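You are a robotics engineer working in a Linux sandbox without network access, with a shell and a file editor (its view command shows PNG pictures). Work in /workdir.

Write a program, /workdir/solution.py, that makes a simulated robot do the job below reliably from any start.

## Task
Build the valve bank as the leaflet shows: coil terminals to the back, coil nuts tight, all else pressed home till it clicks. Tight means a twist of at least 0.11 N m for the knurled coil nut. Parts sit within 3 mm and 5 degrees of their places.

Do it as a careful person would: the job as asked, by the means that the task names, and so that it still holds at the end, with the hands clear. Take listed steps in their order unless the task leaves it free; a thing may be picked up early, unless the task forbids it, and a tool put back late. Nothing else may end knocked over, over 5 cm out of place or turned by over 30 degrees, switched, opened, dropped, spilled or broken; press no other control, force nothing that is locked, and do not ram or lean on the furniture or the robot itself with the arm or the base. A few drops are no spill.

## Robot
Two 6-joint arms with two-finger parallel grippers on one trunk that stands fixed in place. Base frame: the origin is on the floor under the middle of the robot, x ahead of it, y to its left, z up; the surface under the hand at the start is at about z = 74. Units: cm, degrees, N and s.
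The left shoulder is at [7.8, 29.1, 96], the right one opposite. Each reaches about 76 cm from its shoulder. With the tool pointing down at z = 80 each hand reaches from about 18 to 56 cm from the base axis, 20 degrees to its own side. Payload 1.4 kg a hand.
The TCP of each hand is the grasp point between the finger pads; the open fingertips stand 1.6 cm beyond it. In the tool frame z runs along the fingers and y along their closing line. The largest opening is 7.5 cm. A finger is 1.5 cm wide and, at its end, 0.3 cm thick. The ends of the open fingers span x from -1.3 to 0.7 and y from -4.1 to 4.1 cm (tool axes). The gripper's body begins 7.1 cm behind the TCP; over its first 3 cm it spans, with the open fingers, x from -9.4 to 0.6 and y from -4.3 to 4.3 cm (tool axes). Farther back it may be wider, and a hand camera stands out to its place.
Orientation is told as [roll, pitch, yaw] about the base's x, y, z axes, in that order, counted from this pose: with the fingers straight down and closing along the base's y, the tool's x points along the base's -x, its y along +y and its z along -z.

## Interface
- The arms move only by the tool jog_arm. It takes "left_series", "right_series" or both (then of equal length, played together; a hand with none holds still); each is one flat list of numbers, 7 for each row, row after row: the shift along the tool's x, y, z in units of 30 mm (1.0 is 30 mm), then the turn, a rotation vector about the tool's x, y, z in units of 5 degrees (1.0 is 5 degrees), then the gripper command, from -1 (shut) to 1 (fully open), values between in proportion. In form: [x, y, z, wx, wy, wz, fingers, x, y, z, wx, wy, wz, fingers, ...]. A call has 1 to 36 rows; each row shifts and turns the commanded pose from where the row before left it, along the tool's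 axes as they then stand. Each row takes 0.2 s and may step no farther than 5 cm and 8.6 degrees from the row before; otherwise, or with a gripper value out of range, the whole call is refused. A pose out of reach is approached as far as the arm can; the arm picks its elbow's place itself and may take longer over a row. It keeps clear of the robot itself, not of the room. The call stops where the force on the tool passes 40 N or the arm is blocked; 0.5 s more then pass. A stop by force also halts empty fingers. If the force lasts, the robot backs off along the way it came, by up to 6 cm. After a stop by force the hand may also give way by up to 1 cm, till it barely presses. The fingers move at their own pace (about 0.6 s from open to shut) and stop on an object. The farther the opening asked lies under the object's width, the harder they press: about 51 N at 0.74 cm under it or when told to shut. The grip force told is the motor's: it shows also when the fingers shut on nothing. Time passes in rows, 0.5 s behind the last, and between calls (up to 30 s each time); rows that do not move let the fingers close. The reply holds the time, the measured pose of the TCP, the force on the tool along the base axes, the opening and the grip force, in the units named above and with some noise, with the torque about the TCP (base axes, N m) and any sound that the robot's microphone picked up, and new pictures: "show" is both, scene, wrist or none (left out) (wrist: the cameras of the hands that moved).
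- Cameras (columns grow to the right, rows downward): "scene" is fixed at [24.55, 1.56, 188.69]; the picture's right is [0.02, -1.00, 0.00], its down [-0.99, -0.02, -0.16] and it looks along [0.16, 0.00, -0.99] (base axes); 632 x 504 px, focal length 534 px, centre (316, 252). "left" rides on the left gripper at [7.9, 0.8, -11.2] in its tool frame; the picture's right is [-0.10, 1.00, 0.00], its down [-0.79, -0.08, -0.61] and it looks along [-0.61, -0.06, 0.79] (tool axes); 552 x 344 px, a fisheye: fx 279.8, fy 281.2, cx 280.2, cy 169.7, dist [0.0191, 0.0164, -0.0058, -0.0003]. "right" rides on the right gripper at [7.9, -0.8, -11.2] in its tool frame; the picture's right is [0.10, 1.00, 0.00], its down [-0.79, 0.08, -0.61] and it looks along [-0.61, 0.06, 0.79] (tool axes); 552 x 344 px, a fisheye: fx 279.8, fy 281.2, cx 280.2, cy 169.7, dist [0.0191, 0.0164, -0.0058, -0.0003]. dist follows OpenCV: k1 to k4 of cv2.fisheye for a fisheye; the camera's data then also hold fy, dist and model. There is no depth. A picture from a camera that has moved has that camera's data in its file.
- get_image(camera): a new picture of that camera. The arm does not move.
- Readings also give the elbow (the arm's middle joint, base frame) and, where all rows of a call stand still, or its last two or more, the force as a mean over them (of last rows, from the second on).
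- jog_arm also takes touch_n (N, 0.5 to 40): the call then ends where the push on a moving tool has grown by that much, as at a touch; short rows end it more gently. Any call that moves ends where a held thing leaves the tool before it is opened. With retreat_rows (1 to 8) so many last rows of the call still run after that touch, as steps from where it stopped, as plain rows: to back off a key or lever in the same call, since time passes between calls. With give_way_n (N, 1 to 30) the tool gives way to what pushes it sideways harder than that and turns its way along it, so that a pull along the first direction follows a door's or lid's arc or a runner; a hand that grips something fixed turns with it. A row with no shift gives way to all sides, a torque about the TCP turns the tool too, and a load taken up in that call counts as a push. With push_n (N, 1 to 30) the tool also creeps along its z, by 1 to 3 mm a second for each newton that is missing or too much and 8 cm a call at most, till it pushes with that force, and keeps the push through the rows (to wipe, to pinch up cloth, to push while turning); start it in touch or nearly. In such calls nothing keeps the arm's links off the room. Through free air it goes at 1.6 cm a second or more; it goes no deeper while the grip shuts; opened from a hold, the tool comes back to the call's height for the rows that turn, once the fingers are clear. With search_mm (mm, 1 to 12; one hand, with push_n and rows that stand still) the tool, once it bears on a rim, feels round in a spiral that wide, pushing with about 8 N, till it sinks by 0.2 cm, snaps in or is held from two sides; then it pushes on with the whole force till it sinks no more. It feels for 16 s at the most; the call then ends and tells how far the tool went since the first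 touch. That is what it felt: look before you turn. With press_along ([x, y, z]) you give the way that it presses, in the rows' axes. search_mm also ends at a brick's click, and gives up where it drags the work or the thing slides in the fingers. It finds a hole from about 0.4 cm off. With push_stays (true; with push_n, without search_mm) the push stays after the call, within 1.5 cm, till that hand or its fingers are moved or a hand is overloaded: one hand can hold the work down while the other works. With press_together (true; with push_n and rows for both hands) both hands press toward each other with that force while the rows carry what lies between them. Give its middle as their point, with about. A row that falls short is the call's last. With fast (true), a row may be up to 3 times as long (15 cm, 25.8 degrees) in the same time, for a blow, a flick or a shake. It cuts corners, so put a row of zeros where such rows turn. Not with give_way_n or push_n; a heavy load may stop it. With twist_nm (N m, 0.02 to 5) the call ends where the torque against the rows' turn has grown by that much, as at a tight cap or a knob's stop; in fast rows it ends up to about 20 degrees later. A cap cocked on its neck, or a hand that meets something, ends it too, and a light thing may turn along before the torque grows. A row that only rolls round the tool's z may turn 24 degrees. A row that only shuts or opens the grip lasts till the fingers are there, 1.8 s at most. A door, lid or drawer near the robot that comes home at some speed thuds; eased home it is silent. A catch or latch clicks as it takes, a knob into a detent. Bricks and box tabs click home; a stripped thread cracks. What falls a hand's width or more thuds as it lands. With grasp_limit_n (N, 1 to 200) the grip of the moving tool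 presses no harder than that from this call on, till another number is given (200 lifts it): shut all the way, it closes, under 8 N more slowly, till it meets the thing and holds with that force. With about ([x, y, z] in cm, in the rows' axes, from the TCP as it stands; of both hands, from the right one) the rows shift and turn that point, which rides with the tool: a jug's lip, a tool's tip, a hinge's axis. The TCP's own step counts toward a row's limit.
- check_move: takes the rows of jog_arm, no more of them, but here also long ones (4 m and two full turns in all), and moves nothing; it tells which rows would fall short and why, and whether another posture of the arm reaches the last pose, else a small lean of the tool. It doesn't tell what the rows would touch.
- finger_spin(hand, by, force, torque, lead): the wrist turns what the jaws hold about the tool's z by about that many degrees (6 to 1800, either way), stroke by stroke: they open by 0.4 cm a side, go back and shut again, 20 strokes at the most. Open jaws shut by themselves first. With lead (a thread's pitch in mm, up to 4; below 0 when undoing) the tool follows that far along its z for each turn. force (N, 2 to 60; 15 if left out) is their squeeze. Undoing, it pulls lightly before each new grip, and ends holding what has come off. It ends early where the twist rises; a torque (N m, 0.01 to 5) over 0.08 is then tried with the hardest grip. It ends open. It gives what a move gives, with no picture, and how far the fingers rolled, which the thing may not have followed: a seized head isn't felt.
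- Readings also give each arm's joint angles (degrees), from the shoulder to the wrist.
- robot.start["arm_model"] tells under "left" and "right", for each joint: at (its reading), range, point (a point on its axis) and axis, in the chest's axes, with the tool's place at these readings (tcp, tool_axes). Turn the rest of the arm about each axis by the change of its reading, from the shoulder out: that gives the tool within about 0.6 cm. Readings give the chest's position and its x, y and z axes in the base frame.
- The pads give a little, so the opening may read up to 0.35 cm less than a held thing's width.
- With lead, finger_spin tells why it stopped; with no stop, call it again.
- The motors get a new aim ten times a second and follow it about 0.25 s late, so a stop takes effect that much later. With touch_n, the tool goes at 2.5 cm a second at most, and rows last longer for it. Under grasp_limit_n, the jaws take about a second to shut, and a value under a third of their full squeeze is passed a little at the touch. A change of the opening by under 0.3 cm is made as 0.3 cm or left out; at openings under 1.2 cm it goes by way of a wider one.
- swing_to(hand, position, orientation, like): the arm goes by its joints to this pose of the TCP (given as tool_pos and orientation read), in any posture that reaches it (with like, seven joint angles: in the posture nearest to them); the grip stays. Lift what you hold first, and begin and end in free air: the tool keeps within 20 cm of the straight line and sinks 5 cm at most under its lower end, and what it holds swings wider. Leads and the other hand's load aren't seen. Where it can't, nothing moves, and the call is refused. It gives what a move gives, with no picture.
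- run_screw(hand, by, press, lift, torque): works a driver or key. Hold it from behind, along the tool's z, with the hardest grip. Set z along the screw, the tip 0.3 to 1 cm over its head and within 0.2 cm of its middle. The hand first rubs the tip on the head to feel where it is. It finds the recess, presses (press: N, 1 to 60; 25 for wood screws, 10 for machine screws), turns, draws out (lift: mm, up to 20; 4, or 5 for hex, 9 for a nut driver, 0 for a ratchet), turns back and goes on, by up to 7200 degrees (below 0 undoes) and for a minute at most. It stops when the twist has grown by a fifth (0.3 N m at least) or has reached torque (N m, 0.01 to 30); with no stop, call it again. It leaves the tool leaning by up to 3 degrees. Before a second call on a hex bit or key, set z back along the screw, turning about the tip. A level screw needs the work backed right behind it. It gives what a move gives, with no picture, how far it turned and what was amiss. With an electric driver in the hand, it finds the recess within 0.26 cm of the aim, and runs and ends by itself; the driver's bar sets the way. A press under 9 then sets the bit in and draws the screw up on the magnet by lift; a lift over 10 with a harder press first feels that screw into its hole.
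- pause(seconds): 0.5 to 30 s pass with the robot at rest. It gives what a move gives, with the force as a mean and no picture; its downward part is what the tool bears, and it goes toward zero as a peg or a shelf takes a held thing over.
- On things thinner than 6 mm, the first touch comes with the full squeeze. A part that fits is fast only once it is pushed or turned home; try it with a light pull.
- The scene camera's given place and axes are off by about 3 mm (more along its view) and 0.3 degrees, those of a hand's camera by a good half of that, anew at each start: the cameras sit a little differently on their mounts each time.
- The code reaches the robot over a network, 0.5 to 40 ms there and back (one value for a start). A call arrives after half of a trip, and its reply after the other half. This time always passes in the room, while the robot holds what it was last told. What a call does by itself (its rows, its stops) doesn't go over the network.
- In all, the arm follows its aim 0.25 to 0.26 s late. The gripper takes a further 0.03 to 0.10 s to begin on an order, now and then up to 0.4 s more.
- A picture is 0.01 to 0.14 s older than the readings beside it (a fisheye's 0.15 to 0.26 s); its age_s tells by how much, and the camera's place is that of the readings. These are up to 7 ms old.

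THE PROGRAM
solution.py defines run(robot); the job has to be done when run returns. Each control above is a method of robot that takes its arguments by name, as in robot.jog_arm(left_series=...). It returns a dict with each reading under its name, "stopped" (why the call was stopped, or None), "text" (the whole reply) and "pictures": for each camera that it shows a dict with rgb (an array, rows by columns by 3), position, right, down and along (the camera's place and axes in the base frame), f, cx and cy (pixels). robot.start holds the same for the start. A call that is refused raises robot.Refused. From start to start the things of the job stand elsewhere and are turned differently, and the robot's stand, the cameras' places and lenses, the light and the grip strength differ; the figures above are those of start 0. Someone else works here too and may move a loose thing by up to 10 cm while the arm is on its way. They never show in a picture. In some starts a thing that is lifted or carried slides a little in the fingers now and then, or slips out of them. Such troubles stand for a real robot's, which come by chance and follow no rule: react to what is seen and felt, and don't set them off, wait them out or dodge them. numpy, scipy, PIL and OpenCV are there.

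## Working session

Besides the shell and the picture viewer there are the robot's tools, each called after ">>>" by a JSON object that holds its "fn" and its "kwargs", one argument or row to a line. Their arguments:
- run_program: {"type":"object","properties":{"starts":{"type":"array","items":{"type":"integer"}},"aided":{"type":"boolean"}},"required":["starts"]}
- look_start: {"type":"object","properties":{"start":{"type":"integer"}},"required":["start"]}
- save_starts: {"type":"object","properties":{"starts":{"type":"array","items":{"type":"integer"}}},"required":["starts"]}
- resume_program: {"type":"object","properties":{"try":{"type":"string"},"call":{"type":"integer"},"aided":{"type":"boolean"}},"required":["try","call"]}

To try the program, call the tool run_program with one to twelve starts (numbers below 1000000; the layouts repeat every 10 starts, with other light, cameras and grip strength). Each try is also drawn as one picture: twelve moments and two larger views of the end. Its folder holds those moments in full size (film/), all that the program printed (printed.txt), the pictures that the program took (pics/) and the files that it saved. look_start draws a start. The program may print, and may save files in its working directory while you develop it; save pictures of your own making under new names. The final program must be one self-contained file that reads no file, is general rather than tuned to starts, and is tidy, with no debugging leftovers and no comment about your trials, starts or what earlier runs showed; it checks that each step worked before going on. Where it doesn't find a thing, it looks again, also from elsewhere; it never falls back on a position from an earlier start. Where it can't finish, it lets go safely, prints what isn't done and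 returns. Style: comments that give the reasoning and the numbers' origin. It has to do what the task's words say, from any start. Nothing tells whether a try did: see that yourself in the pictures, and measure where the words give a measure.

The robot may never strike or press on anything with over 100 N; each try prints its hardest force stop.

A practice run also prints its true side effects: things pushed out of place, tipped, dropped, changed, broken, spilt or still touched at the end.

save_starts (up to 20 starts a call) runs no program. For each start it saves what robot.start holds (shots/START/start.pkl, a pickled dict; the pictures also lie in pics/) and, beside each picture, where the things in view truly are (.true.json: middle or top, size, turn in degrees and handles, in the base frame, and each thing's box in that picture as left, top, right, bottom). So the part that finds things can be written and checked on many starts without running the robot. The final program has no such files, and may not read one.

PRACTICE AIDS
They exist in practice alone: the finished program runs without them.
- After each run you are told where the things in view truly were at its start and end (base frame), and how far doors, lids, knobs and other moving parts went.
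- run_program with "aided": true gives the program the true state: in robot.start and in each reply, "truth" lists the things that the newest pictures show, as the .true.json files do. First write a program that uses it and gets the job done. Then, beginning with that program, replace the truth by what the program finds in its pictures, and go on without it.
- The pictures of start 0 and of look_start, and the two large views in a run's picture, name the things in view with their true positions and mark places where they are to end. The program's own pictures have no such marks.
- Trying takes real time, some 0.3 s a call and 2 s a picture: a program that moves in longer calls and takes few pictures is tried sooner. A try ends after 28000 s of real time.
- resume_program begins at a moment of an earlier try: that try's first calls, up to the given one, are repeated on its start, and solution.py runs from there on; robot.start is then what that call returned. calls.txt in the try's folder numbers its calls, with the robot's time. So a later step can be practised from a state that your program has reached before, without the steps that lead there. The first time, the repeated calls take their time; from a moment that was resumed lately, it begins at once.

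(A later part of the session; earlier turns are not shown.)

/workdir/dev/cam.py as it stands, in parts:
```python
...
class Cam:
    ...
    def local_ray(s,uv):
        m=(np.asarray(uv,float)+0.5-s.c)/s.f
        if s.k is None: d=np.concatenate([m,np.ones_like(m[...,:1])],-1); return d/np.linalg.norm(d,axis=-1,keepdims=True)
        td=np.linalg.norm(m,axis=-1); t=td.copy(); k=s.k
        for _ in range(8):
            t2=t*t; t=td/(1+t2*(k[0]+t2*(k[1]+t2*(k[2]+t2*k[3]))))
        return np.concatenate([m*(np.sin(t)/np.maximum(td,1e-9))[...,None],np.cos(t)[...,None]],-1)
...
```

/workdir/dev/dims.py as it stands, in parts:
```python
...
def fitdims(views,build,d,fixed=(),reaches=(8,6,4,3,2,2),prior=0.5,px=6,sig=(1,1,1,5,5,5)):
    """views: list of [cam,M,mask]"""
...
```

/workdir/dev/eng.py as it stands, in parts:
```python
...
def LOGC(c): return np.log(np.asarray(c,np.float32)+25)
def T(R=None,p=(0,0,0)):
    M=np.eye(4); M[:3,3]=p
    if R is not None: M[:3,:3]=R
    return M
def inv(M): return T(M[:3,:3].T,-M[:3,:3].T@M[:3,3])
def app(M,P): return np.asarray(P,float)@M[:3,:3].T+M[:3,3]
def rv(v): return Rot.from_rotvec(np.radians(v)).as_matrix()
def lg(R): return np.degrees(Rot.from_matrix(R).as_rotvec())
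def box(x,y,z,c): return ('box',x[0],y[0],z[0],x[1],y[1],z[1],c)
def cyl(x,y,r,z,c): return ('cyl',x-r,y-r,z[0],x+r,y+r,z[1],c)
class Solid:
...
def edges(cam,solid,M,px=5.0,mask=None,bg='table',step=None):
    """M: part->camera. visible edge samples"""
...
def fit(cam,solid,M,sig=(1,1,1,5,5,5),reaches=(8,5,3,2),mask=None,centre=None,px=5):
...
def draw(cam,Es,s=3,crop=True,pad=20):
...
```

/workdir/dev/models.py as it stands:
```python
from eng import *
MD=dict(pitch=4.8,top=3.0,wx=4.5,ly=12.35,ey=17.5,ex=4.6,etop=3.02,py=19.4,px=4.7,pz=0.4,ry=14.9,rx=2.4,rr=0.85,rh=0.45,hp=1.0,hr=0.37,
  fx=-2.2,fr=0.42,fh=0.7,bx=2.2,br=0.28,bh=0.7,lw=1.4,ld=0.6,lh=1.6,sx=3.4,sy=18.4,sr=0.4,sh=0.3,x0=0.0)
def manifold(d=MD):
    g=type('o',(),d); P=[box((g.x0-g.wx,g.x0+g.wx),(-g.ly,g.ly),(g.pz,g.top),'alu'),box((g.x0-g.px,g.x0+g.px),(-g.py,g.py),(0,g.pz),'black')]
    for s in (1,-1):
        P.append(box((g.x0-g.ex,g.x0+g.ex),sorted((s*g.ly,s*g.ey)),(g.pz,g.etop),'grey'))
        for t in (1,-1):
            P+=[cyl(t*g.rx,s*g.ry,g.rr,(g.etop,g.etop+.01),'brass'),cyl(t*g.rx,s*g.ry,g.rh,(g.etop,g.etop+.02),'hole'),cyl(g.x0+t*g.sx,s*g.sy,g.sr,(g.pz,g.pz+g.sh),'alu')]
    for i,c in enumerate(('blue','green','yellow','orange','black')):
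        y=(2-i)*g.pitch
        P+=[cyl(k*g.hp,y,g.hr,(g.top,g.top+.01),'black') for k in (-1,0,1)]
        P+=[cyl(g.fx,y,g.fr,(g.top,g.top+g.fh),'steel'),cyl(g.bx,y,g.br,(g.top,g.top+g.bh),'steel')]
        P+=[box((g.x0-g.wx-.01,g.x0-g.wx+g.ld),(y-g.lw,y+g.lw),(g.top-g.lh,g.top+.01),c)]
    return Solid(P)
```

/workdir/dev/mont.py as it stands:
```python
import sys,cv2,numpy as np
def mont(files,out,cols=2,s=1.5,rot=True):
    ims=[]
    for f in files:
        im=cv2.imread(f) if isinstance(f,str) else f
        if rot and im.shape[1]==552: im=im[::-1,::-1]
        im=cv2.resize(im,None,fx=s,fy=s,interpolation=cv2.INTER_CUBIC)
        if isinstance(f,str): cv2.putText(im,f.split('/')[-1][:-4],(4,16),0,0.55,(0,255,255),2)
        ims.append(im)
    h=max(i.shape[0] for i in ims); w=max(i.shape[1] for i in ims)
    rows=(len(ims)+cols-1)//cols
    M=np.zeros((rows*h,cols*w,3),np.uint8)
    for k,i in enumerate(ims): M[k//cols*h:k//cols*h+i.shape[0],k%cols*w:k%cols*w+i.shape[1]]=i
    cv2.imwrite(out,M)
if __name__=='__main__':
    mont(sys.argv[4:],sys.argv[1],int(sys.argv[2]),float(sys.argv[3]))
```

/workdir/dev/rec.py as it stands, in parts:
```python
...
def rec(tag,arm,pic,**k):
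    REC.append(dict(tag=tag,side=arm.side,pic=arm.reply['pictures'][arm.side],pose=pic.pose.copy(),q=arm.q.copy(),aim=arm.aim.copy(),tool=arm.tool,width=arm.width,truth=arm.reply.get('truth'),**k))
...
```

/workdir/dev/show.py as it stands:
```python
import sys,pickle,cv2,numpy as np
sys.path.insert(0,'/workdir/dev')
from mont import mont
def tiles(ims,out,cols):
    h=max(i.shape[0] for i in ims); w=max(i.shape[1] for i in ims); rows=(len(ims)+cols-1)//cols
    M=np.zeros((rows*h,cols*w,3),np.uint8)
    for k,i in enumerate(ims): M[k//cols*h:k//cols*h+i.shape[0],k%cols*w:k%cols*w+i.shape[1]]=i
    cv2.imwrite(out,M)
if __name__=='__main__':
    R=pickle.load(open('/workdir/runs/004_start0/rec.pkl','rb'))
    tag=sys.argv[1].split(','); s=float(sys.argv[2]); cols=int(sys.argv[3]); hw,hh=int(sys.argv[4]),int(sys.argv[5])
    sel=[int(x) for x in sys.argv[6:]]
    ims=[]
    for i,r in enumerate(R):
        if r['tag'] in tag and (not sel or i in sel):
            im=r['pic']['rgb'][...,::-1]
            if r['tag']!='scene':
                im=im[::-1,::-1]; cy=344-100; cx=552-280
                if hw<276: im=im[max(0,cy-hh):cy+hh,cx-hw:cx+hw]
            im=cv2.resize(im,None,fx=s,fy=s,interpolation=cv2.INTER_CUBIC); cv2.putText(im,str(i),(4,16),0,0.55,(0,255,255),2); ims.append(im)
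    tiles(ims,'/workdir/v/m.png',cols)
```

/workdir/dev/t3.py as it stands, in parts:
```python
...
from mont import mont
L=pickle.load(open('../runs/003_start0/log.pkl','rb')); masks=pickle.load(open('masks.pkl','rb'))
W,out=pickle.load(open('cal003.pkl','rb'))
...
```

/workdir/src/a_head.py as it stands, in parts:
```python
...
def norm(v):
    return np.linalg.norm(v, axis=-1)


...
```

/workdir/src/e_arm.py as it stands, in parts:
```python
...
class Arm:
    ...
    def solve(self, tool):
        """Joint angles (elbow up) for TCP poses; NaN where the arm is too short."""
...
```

```bash
cd /workdir/dev; cat > pd.py <<'E'
import pickle,sys
from models import *
from dims import fitdims
from show import tiles
np.set_printoptions(precision=2,suppress=True,linewidth=200)
REC=pickle.load(open('../runs/004_start0/rec.pkl','rb')); masks=pickle.load(open('masks.pkl','rb'))
def o(d): return type('o',(),d)
def valve(col):
    def b(d):
        g=o(d)
        return Solid([box((-g.L,g.L),(-g.W,g.W),(0,g.b),'black'),box((-g.L,g.L),(-g.W,g.W),(g.b,g.h),col),box((g.r0,g.r1),(-g.rw,g.rw),(g.h,g.rh),col),
         cyl(g.tx,0,g.tr,(g.h,g.th),'steel'),cyl(g.tx,0,g.sr,(g.th,g.H),'grey')]+
         [c for x in (g.p0,g.p1) for c in (cyl(x,0,g.pr,(g.h,g.h+.01),'alu'),cyl(x,0,g.ph,(g.h,g.h+.02),'hole'))]+
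         [cyl(g.u0,0,g.ur0,(-.01,0),'hole'),cyl(g.u1,0,g.ur1,(-.01,0),'hole')])
    return b
VD=dict(L=3.8,W=1.1,b=0.9,h=2.7,r0=0.5,r1=1.0,rw=0.9,rh=3.1,tx=2.5,tr=0.4,th=5.3,sr=0.38,H=6.0,p0=-2.7,p1=-0.9,pr=0.6,ph=0.38,u0=-2.2,u1=2.2,ur0=0.48,ur1=0.33)
def coil(d):
    g=o(d); return Solid([box((-g.L,g.L),(-g.W,g.W),(0,g.H),'black'),cyl(g.bx,0,g.br,(g.H,g.H+.01),'hole'),box((g.L,g.wx),(-g.wy,g.wy),(g.w0,g.w1),'white')]+[box((g.wx,g.px),(s*g.py-.05,s*g.py+.05),(g.p0,g.p1),'brass') for s in(1,-1)])
CD=dict(L=1.3,W=1.1,H=2.6,bx=0,br=0.48,wx=2.1,wy=0.8,w0=0.7,w1=2.3,px=2.7,py=0.4,p0=1.25,p1=1.75)
def plate(d):
    g=o(d); return Solid([box((-g.L,g.L),(-g.W,g.W),(0,g.H),'black'),box((g.l0,g.l1),(-g.lw,g.lw),(g.H,g.H+.01),'white')])
PD=dict(L=3.8,W=1.1,H=1.8,l0=-3.5,l1=-2.7,lw=0.8)
def stack(cols):
    def b(d):
        P=[];z=0
        for i,c in enumerate(cols): P.append(cyl(0,0,d[f'r{i}'],(z,d[f'z{i}']),c)); z=d[f'z{i}']
        return Solid(P)
    return b
def sd(*a): return {f'{k}{i}':v for i,p in enumerate(a) for k,v in zip('rz',p)}
def gauge(d):
    g=o(d); return Solid([cyl(0,0,g.r0,(0,g.z0),'steel'),cyl(0,0,g.r,(g.z0,g.H),'black'),cyl(0,0,g.d,(g.H,g.H+.01),'white')])
def nut(d):
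    g=o(d); return Solid([cyl(0,0,g.r,(0,g.H),'steel'),cyl(0,0,g.h,(g.H,g.H+.01),'hole')])
def rack(d):
    g=o(d); return Solid([box((-g.L,g.L),(-g.W,g.W),(0,g.H),'white')]+[cyl(x*g.hx,y*g.hy,d[f'r{x+1}{y+1}'],(g.H,g.H+.01),'grey') for x in (1,-1) for y in (-1,0,1)])
def at(c,mid,yaw,roll=0,pitch=0): 
    R=rv([0,0,yaw])@rv([roll,0,0])@rv([0,pitch,0]); return T(R,np.array(c)-R@mid)
def search(cam,S,M,W,mask):
    E=edges(cam,S,M,4,mask)
    im=cv2.GaussianBlur(LOGC(cam.rgb),(0,0),1.2); gx=cv2.Sobel(im,-1,1,0)/8; gy=cv2.Sobel(im,-1,0,1)/8
    mag=np.linalg.norm(E['d'],axis=1); k=mag>0.3; u=(E['d'][k]/mag[k,None]); P=E['P'][k]; n=E['n'][k]
    g=np.arange(-1.6,1.61,0.08); Sh=np.stack(np.meshgrid(g,g,[0.]),-1).reshape(-1,3)@W[:3,:3]
    uv=cam.pix(app(M,P[None]+Sh[:,None])).astype(np.float32)
    r=sum((cv2.remap(G,uv[...,0],uv[...,1],cv2.INTER_LINEAR)*u).sum(2)*n[:,a] for a,G in enumerate((gx,gy)))
    return M@T(None,Sh[np.clip(r,-0.1,0.15).mean(1).argmax()])
def go(name,items,build,d,fixed,rng=None):
    views=[];Ws=[]
    for i,W in items:
        r=REC[i]; cam=Cam(r['pic']); M=inv(r['pose'])@W; mask=masks[r['side']]
        M=search(cam,build(d),M,W,mask); M,q,E=fit(cam,build(d),M,sig=(.3,.3,.3,2,2,2),reaches=(4,3),mask=mask); views.append([cam,M,mask]); Ws.append(W)
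    d=fitdims(views,build,d,fixed,reaches=(5,4,3,3,2,2),px=3,prior=0.3,sig=(.3,.3,.3,2,2,2)); ims=[]
    S=build(d); c=(S.lo.min(0)+S.hi.max(0))/2
    for (i,W),(cam,M,mask) in zip(items,views):
        M,q,E=fit(cam,S,M,sig=(.3,.3,.3,2,2,2),reaches=(2,),mask=mask,px=4); ims.append(draw(cam,[(E,M)],3,pad=8))
        w=REC[i]['pose']@M; print(i,round(q,2),app(w,c),lg(w[:3,:3]@W[:3,:3].T))
    tiles(ims,f'../v/{name}.png',6); return d
if __name__=='__main__':
  for n in sys.argv[1:]:
    print('==',n)
    if n=='blue': go(n,[(i,at([48.6,28.3,77],[0,0,3],-31)) for i in range(57,65)],valve('blue'),VD,('L','u0','u1','ur0','ur1'))
    if n=='green': go(n,[(i,at([33.7,29.9,75.1],[0,0,3],-7,-90)) for i in range(49,57)],valve('green'),VD,('L',))
    if n=='coil': go(n,[(i,at([54.5,43.7,75.3],[.7,0,1.3],-11)) for i in range(65,72)]+[(i,at([45,22.2,75.3],[.7,0,1.3],12)) for i in (72,73,74)],coil,CD,('W',))
    if n=='plate': go(n,[(i,at([43.7,40.4,74.9],[0,0,.9],141)) for i in range(75,83)],plate,PD,('L',))
    if n=='stop': go(n,[(i,at([39,-30.4,74.65],[0,0,1.4],75,0,90)) for i in range(10,15)],stack(['steel','red']),sd((.3,1),(.65,2.8)),('z1',))
    if n=='nip': go(n,[(i,at([42.3,-25.6,74.85],[0,0,2.5],-47,0,90)) for i in range(1,10)],stack(['steel','brass','brass','brass','brass']),sd((.4,1.2),(.85,3),(.5,3.8),(.35,4.1),(.47,4.9)),('r0',))
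    if n=='sil': go(n,[(i,at([61.3,-37.7,74.85],[0,0,2.4],-82,0,90)) for i in range(26,29)],stack(['steel','blue','cream']),sd((.4,1.2),(.85,1.7),(.85,4.6)),('r0',))
    if n=='gauge': go(n,[(i,at([33.8,-27.3,76.1],[0,0,2.1],0)) for i in (15,16,17,6,10,12,44)],gauge,dict(r0=.4,z0=2.2,r=1.95,H=4.2,d=1.8),('r',))
    if n=='nut': go(n,[(i,at([42.9,-46.8,74.6],[0,0,.6],0)) for i in range(18,26)],nut,dict(r=1.05,H=1.2,h=.42),('r',))
    if n=='rack': go(n,[(i,at([52.7,-34.3,74],[0,0,0],0)) for i in range(29,36)],rack,dict(L=4.6,W=7.5,H=1.8,hx=2.7,hy=5.2,r00=.4,r01=.4,r02=.4,r20=.4,r21=.4,r22=.4),('W',))
E
python3 pd.py blue green coil plate stop nip sil gauge nut rack | grep -v '^[2-5] 0\.[0-9]* [0-9.]*$'
```

```text
== blue
W=1.095, b=0.907, h=2.764, r0=0.475, r1=1.011, rw=1.069, rh=3.108(±0.02), tx=2.421, tr=0.415, th=5.368(±0.04), sr=0.375, H=6.027(±0.04), p0=-2.700, p1=-0.792, pr=0.666, ph=0.417
57 0.57 [48.02 28.04 76.4 ] [ 0.07  1.81 -0.09]
58 0.83 [48.04 27.81 76.38] [-0.15  0.77  0.33]
59 0.75 [48.16 28.09 76.43] [0.85 0.89 0.4 ]
60 0.78 [47.92 27.77 76.42] [-0.05  0.67 -0.26]
61 0.8 [48.17 28.   76.36] [0.17 0.71 0.11]
62 0.83 [47.92 28.05 76.4 ] [-0.21  1.09  0.59]
63 0.86 [47.96 28.12 76.46] [0.06 0.9  0.67]
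64 0.84 [48.14 28.08 76.46] [0.4  0.55 0.02]
== green
W=1.090, b=0.939, h=2.766, r0=0.451, r1=0.999, rw=1.085(±0.02), rh=3.096, tx=2.364, tr=0.356, th=5.287, sr=0.343, H=6.013(±0.02), p0=-2.682, p1=-0.790, pr=0.679, ph=0.375, u0=-2.381(±0.02), u1=2.107(±0.04), ur0=0.472, ur1=0.274(±0.03)
49 0.32 [32.9  29.81 75.23] [-0.04 -0.46 -1.45]
50 0.45 [32.86 29.35 74.76] [ 0.84  3.65 -4.75]
51 0.78 [33.15 29.59 74.74] [ 0.83  0.55 -5.67]
52 0.88 [32.9  29.42 74.71] [ 0.21  0.53 -5.89]
53 0.77 [33.25 29.47 74.76] [ 1.98  0.63 -6.14]
54 0.84 [32.98 29.49 74.64] [ 0.05  0.74 -5.86]
55 0.82 [33.12 29.5  74.61] [ 0.39  0.69 -5.13]
56 0.67 [32.93 29.51 74.67] [-4.41 -2.38 -5.31]
== coil
L=1.345, H=2.527(±0.02), bx=0.005, br=0.482, wx=2.142, wy=0.779, w0=0.791(±0.04), w1=2.548(±0.02), px=2.748, py=0.415, p0=1.314(±0.03), p1=1.860(±0.03)
65 0.82 [53.95 43.52 74.04] [-0.81  1.86 -0.38]
66 0.76 [54.21 43.43 74.28] [ 0.67  0.53 -0.75]
67 0.75 [53.71 43.39 74.07] [0.06 1.95 0.59]
68 0.96 [54.03 43.31 74.18] [-0.85  1.63 -0.87]
69 0.84 [53.91 43.45 74.24] [-0.14  3.88 -0.4 ]
70 0.88 [53.9  43.61 74.29] [ 0.98  1.05 -0.85]
71 0.88 [54.15 43.25 74.4 ] [ 2.77  2.6  -0.96]
72 0.82 [44.52 21.55 74.31] [ 0.08  1.63 -0.75]
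73 0.76 [44.27 21.41 74.2 ] [0.41 0.8  0.2 ]
74 0.92 [44.33 21.87 74.43] [ 1.24  0.56 -0.13]
== plate
W=1.089, H=1.754, l0=-3.454, l1=-2.623, lw=0.811
75 0.91 [42.91 40.21 74.36] [-0.08  0.48 -0.21]
76 0.86 [42.89 39.91 74.34] [-0.32  0.6  -0.16]
77 0.75 [42.85 40.51 74.8 ] [-3.8  -0.06  0.64]
78 0.94 [42.91 39.88 74.35] [-0.45 -0.3   0.52]
79 0.84 [43.09 40.11 74.32] [0.44 0.13 0.3 ]
80 0.94 [42.81 40.08 74.29] [-0.13  1.58  0.3 ]
81 0.99 [42.89 40.04 74.41] [-1.31  1.08 -0.62]
82 0.86 [42.61 40.47 74.52] [0.11 1.09 0.04]
== stop
r0=0.267, z0=1.079, r1=0.620
10 0.8 [ 38.79 -30.92  74.21] [ 3.15 -0.85 -0.19]
11 0.81 [ 39.08 -30.7   73.95] [ 0.84 -0.25 -1.83]
12 0.75 [ 38.74 -31.03  74.16] [-2.65  0.79  0.65]
13 0.6 [ 38.84 -30.83  74.33] [ 0.02 -0.06 -3.68]
14 0.94 [ 38.52 -30.87  74.01] [ 4.14 -1.1   0.53]
== nip
z0=1.358, r1=0.858, z1=3.101(±0.03), r2=0.516, z2=3.789(±0.03), r3=0.421, z3=4.293(±0.04), r4=0.476, z4=4.897(±0.03)
1 0.69 [ 42.53 -25.76  74.3 ] [-0.39 -0.36 -1.42]
2 0.65 [ 42.67 -25.7   74.48] [ 0.27  0.25 -0.88]
3 0.72 [ 42.33 -25.85  74.15] [-0.94 -0.87 -0.07]
4 0.7 [ 42.52 -25.3   74.02] [ 0.9   0.81 -1.12]
5 0.71 [ 42.14 -25.91  74.18] [-0.42 -0.4   0.42]
6 0.61 [ 42.55 -25.72  74.6 ] [ 0.75  0.7  -0.09]
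7 0.68 [ 42.71 -25.56  74.62] [0.54 0.49 0.34]
8 0.72 [ 42.3  -25.74  74.53] [ 1.6   1.5  -0.31]
9 0.43 [ 42.27 -25.82  74.44] [-0.92 -0.82 -1.63]
== sil
z0=1.241(±0.03), r1=0.841, z1=1.775(±0.04), r2=0.870, z2=4.628(±0.06)
26 0.7 [ 60.98 -38.32  74.44] [-2.73 -0.4  -1.53]
27 0.68 [ 60.92 -38.66  74.66] [2.31 0.36 3.12]
28 0.69 [ 61.18 -38.51  74.13] [-1.54 -0.25  0.6 ]
== gauge
r0=0.381, z0=2.068(±0.05), H=3.956(±0.05), d=1.784
15 0.78 [ 33.77 -27.79  75.97] [-0.08  0.5   0.01]
16 0.77 [ 33.43 -27.75  76.01] [ 1.43  1.64 -0.  ]
17 1.0 [ 33.49 -27.87  76.03] [-0.74  1.42 -0.  ]
6 0.86 [ 33.69 -27.76  75.99] [-0.26  2.5  -0.  ]
10 0.93 [ 33.63 -27.79  75.91] [1.04 2.27 0.03]
12 0.95 [ 33.52 -27.87  75.9 ] [ 1.46  1.47 -0.02]
44 0.95 [ 33.27 -27.9   76.19] [ 0.68  0.4  -0.01]
== nut
H=1.414(±0.03), h=0.433
18 0.64 [ 42.79 -47.33  73.66] [-1.65  5.76  0.06]
19 0.49 [ 43.12 -46.97  73.41] [-1.69  3.52  0.01]
20 0.65 [ 42.66 -47.46  73.66] [ 0.75 -1.51 -0.03]
21 0.73 [ 42.96 -46.57  73.07] [ 1.21  1.36 -0.07]
22 0.51 [ 42.46 -47.31  73.55] [-1.49 -1.09 -0.04]
23 0.77 [ 43.42 -47.73  73.58] [ 0.2   0.54 -0.  ]
24 0.63 [ 43.69 -46.87  73.41] [-0.27  0.7  -0.01]
25 0.66 [ 42.89 -48.08  73.37] [0.32 1.38 0.05]
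== rack
L=4.327, H=1.975, hx=2.683, hy=5.256, r00=0.364, r01=0.323, r02=0.424, r20=0.396(±0.02), r21=0.425, r22=0.409
29 0.71 [ 53.64 -35.25  74.83] [ 0.37  0.39 -0.17]
30 0.57 [ 53.89 -35.73  75.2 ] [-0.86 -1.74 -0.26]
31 0.75 [ 53.61 -35.08  74.39] [ 0.4  -4.9   0.36]
32 0.96 [ 53.97 -35.45  74.91] [ 0.9   0.79 -0.28]
33 0.58 [ 53.81 -33.84  75.83] [ 5.51  1.97 -1.22]
34 0.86 [ 53.93 -35.21  74.49] [ 0.48 -1.23  0.8 ]
35 0.73 [ 53.8  -35.51  74.79] [ 0.66 -0.16  0.26]
```

```bash
cd /workdir/dev; python3 -c "
import cv2,numpy as np
ims=[cv2.imread(f'../v/{n}.png') for n in ('blue','green','coil','nip','sil','stop','nut')]
ims=[cv2.resize(i,None,fx=min(1,1900/i.shape[1]),fy=min(1,1900/i.shape[1]),interpolation=cv2.INTER_AREA) for i in ims]
w=max(i.shape[1] for i in ims)
ims=[i[:i.shape[0]//2] if k in (0,1,2,3,6) else i for k,i in enumerate(ims)]
cv2.imwrite('../v/m.png',np.vstack([np.pad(i,((0,0),(0,w-i.shape[1]),(0,0))) for i in ims]))"
```

```text
(no output)
```

View /workdir/v/m.png

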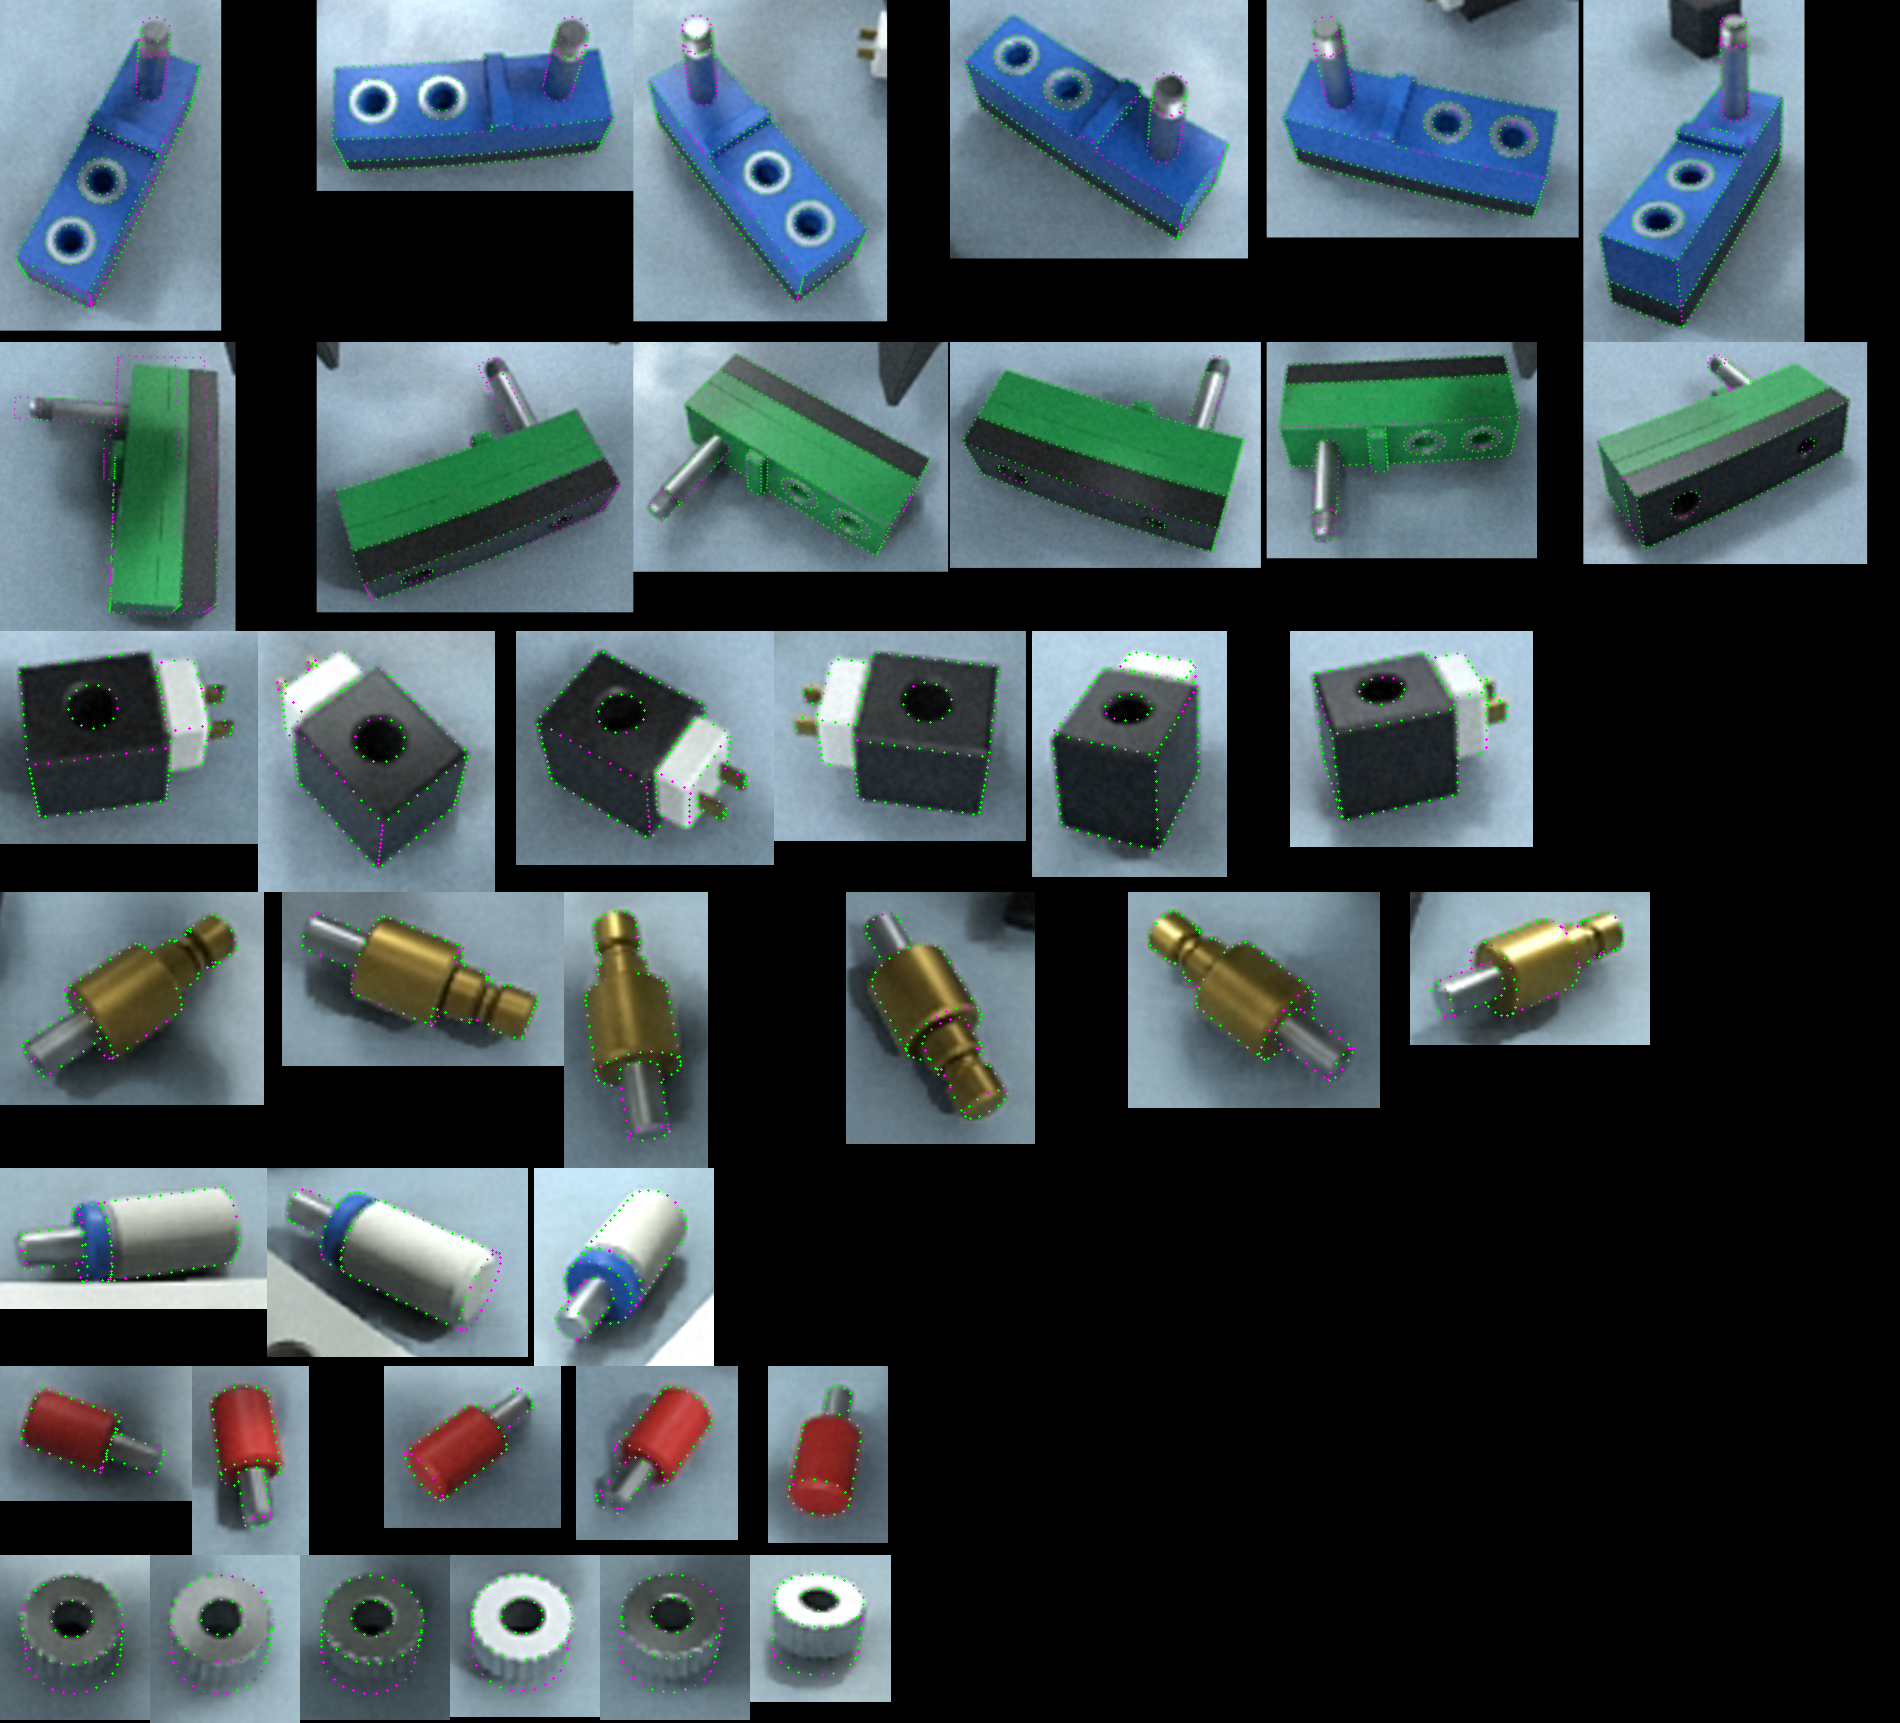

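```bash
cd /workdir/dev; python3 -c "
import pickle,cv2,numpy as np
from show import tiles
R=pickle.load(open('../runs/004_start0/rec.pkl','rb'))
ims=[]
for i in (34,47):
    im=R[i]['pic']['rgb'][...,::-1][::-1,::-1][:240,90:480].astype(np.float32)
    im=(255*(im/255)**0.55).astype(np.uint8)
    im=cv2.resize(im,None,fx=4,fy=4,interpolation=cv2.INTER_CUBIC); ims.append(im); print(R[i]['width'])
print([R[i]['width'] for i in range(44,49)])
tiles(ims,'../v/m.png',1)"
```

```text
7.49
1.99
[7.49, 5.5, 3.51, 1.99, 0.0]
```

View /workdir/v/m.png

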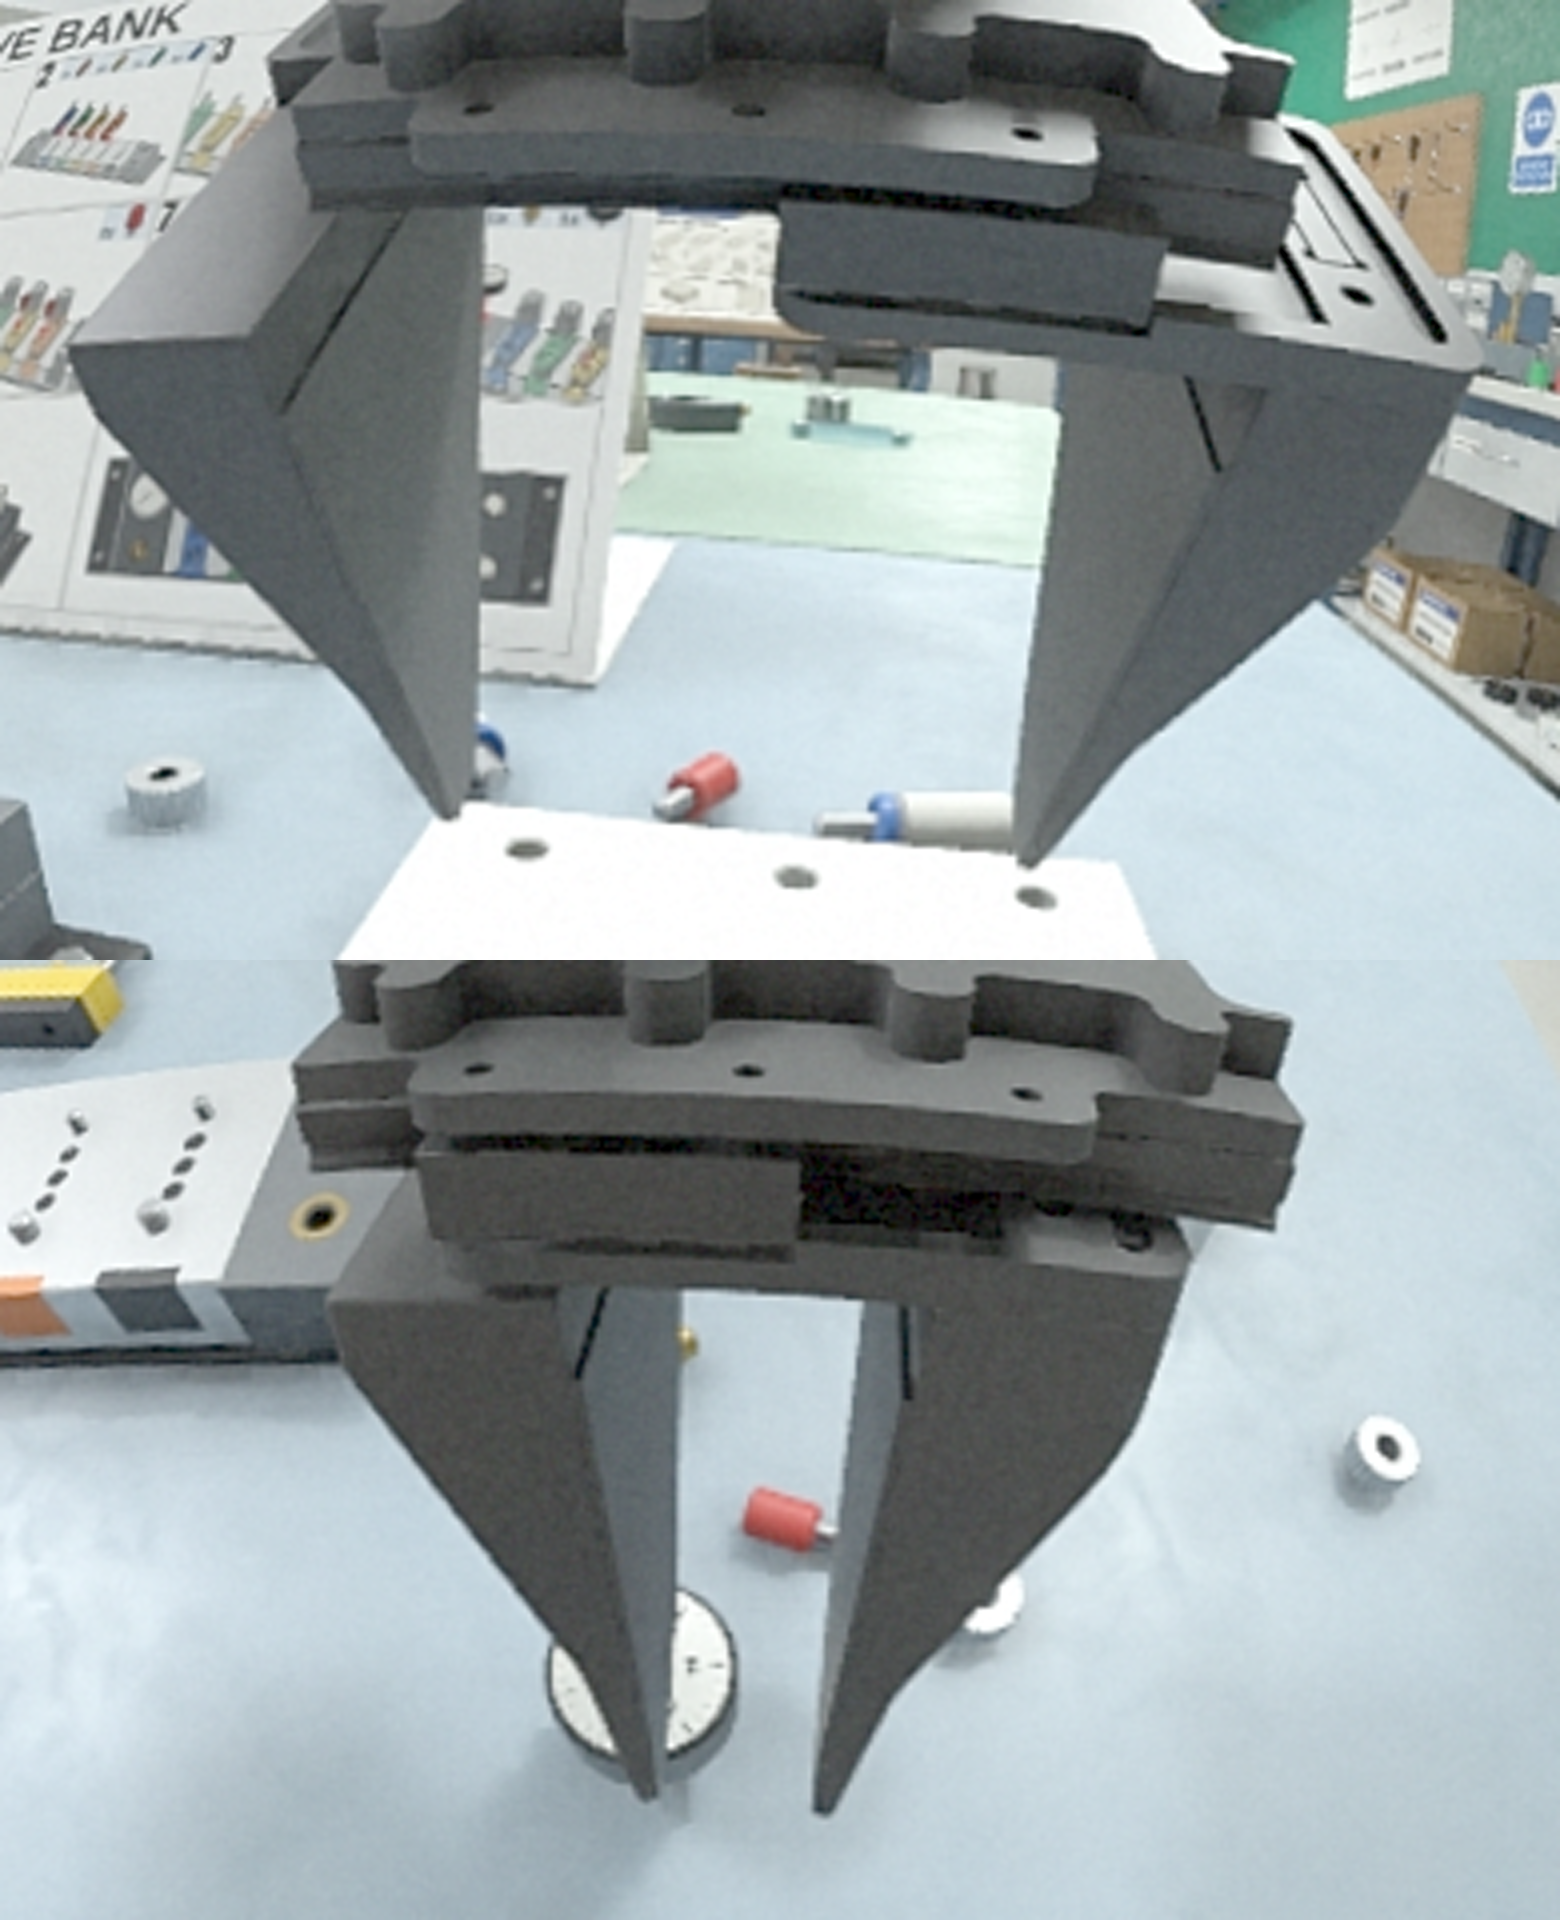

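```bash
cd /workdir/dev; cat > fg.py <<'E'
import pickle
from eng import *
np.set_printoptions(precision=2,suppress=True,linewidth=200)
R=pickle.load(open('../runs/004_start0/rec.pkl','rb'))
r=R[34]; cam=Cam(r['pic']); mount=inv(r['tool'])@r['pose']; print(mount)
def ray(u,v): return mount[:3,:3]@cam.local_ray([551-(u/4+90-.375),343-(v/4-.375)])
o=mount[:3,3]
def tri(a,b,s):
    A=np.zeros((3,3));y=np.zeros(3)
    for uv,w in ((a,7.49),(b,1.99)):
        d=ray(*uv); Q=np.eye(3)-np.outer(d,d); A+=Q; y+=Q@(o-[0,s*w/2,0])
    return np.linalg.solve(A,y)
for n,a,b in [('tip',(450,820),(648,842)),('top',(72,347),(328,345)),('knee',(100,415),(343,408)),('knee2',(355,695),(583,698)),('intop',(245,338),(555,337)),('slit',(283,412),(578,418))]: print(n,tri(a,b,1))
for n,a,b in [('tip',(1028,866),(823,854)),('top',(1478,375),(1185,317)),('knee',(1395,537),(1125,487)),('knee2',(1135,752),(895,730)),('slit',(1220,470),(910,438)),('slide',(780,290),(430,280))]: print(n,tri(a,b,-1))
for s,pts in ((1,[(483,210),(481,400),(478,600),(474,750),(470,803),(455,820),(445,810),(400,715),(340,560),(283,412)]),(-1,[(1060,360),(1045,550),(1025,750),(1018,840),(1024,865),(1040,850),(1090,740),(1170,600),(1220,470)])):
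    for p in pts:
        d=ray(*p); print(p,o+d*(s*3.745-o[1])/d[1])
E
python3 fg.py
```

```text
[[  0.1   -0.79  -0.61   7.86]
 [  1.     0.08   0.06  -0.82]
 [  0.    -0.61   0.79 -11.26]
 [  0.     0.     0.     1.  ]]
tip [ 0.46 -0.05  1.58]
top [ 0.38  2.35 -6.07]
knee [ 0.24  2.47 -5.2 ]
knee2 [ 0.49  0.52 -1.33]
intop [ 0.6   0.26 -6.28]
slit [ 0.53  0.16 -5.41]
tip [ 0.45 -0.38  1.52]
top [ 0.34 -2.68 -6.75]
knee [ 0.47 -2.59 -4.99]
knee2 [ 0.56 -0.97 -1.4 ]
slit [ 0.43 -0.64 -5.36]
slide [ 0.5   3.24 -6.75]
(483, 210) [-5.36  3.75 -4.27]
(481, 400) [-4.06  3.75 -2.01]
(478, 600) [-2.43  3.75  0.3 ]
(474, 750) [-0.97  3.75  1.93]
(470, 803) [-0.34  3.75  2.38]
(455, 820) [0.23 3.75 1.93]
(445, 810) [0.39 3.75 1.42]
(400, 715) [ 0.6   3.75 -1.  ]
(340, 560) [ 0.67  3.75 -3.66]
(283, 412) [ 0.78  3.75 -5.61]
(1060, 360) [-3.46 -3.75 -3.68]
(1045, 550) [-1.93 -3.75 -1.95]
(1025, 750) [-0.23 -3.75 -0.17]
(1018, 840) [ 0.68 -3.74  0.46]
(1024, 865) [ 1.17 -3.75  0.23]
(1040, 850) [ 1.41 -3.75 -0.55]
(1090, 740) [ 1.43 -3.75 -2.7 ]
(1170, 600) [ 1.81 -3.75 -5.11]
(1220, 470) [ 1.77 -3.75 -6.43]
```

```bash
cd /workdir/dev; sed -n 1,60p e2.py; python3 -c "
import pickle
L=pickle.load(open('../runs/003_start0/log.pkl','rb')); print(len(L), type(L[0]), L[0].keys() if isinstance(L[0],dict) else len(L[0]))"; sed -n 1,12p ../runs/004_start0/calls.txt | cut -c1-250
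```

```text
def run(robot):
    rng=np.random.default_rng(1)
    hs={s:H(robot,s) for s in ('left','right')}
    K={s:Kin(robot.start,s) for s in hs}
    def ok(h,p,R):
        k=K[h.side]; q=np.array(h.last[h.side+'_joint angles'])[J]
        d=lg(h.R.T@R)
        for t in np.linspace(0,1,8):
            q=k.ik(h.p+t*(p-h.p),h.R@rv(d*t),q)
            if q is None or (q<k.lim[:,0]+2).any() or (q>k.lim[:,1]-2).any() or q[2]<28: return False
        return True
    hs['left'].go([25,45,94],ori(0),tag='park')
    for side,sg in (('right',-1),('left',1)):
        h=hs[side]
        h.go([32,sg*30,92],ori(0),tag='mid',hold=2)
        n=0
        while n<30:
            tgt=np.array([51,-3+sg*rng.uniform(-10,14),77])
            R=rv([rng.uniform(-20,20),rng.uniform(-35,15),0])@ori(rng.uniform(-70,70))
            look=R@np.array([-0.45,0,0.89]); p=tgt-look*rng.uniform(7,14)+rng.normal(size=3)*[2,2,0]
            if p[2]<85 or not ok(h,p,R): continue
            h.go(p,R,tag='rand',hold=2,show='wrist'); n+=1
        h.go([40,sg*15,88],ori(0),tag='mid',hold=2)
        h.go([48,sg*2,84],ori(0),tag='c',hold=2,show='wrist')
        for ax in range(3):
            for d in [0.2]*12+[-0.2]*20+[0.2]*8:
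                e=np.zeros(3);e[ax]=d
                h.go(h.p+e,h.R,tag='step%d'%ax,show='wrist' if side=='right' and ax==1 else 'none')
        h.go([35,sg*25,90],ori(0),tag='mid',hold=2)
        h.go([25,sg*45,94],ori(0),tag='park',show='scene')
    save()
311 <class 'dict'> dict_keys(['tag', 'side', 'cmd', 'reply'])
1 3.6 s jog_arm
2 6.9 s jog_arm
3 7.0 s get_image
4 13.5 s jog_arm
5 14.5 s jog_arm
6 15.4 s jog_arm
7 16.4 s jog_arm
8 17.3 s jog_arm
9 21.7 s jog_arm
10 22.6 s jog_arm
11 23.6 s jog_arm
12 24.6 s jog_arm
```

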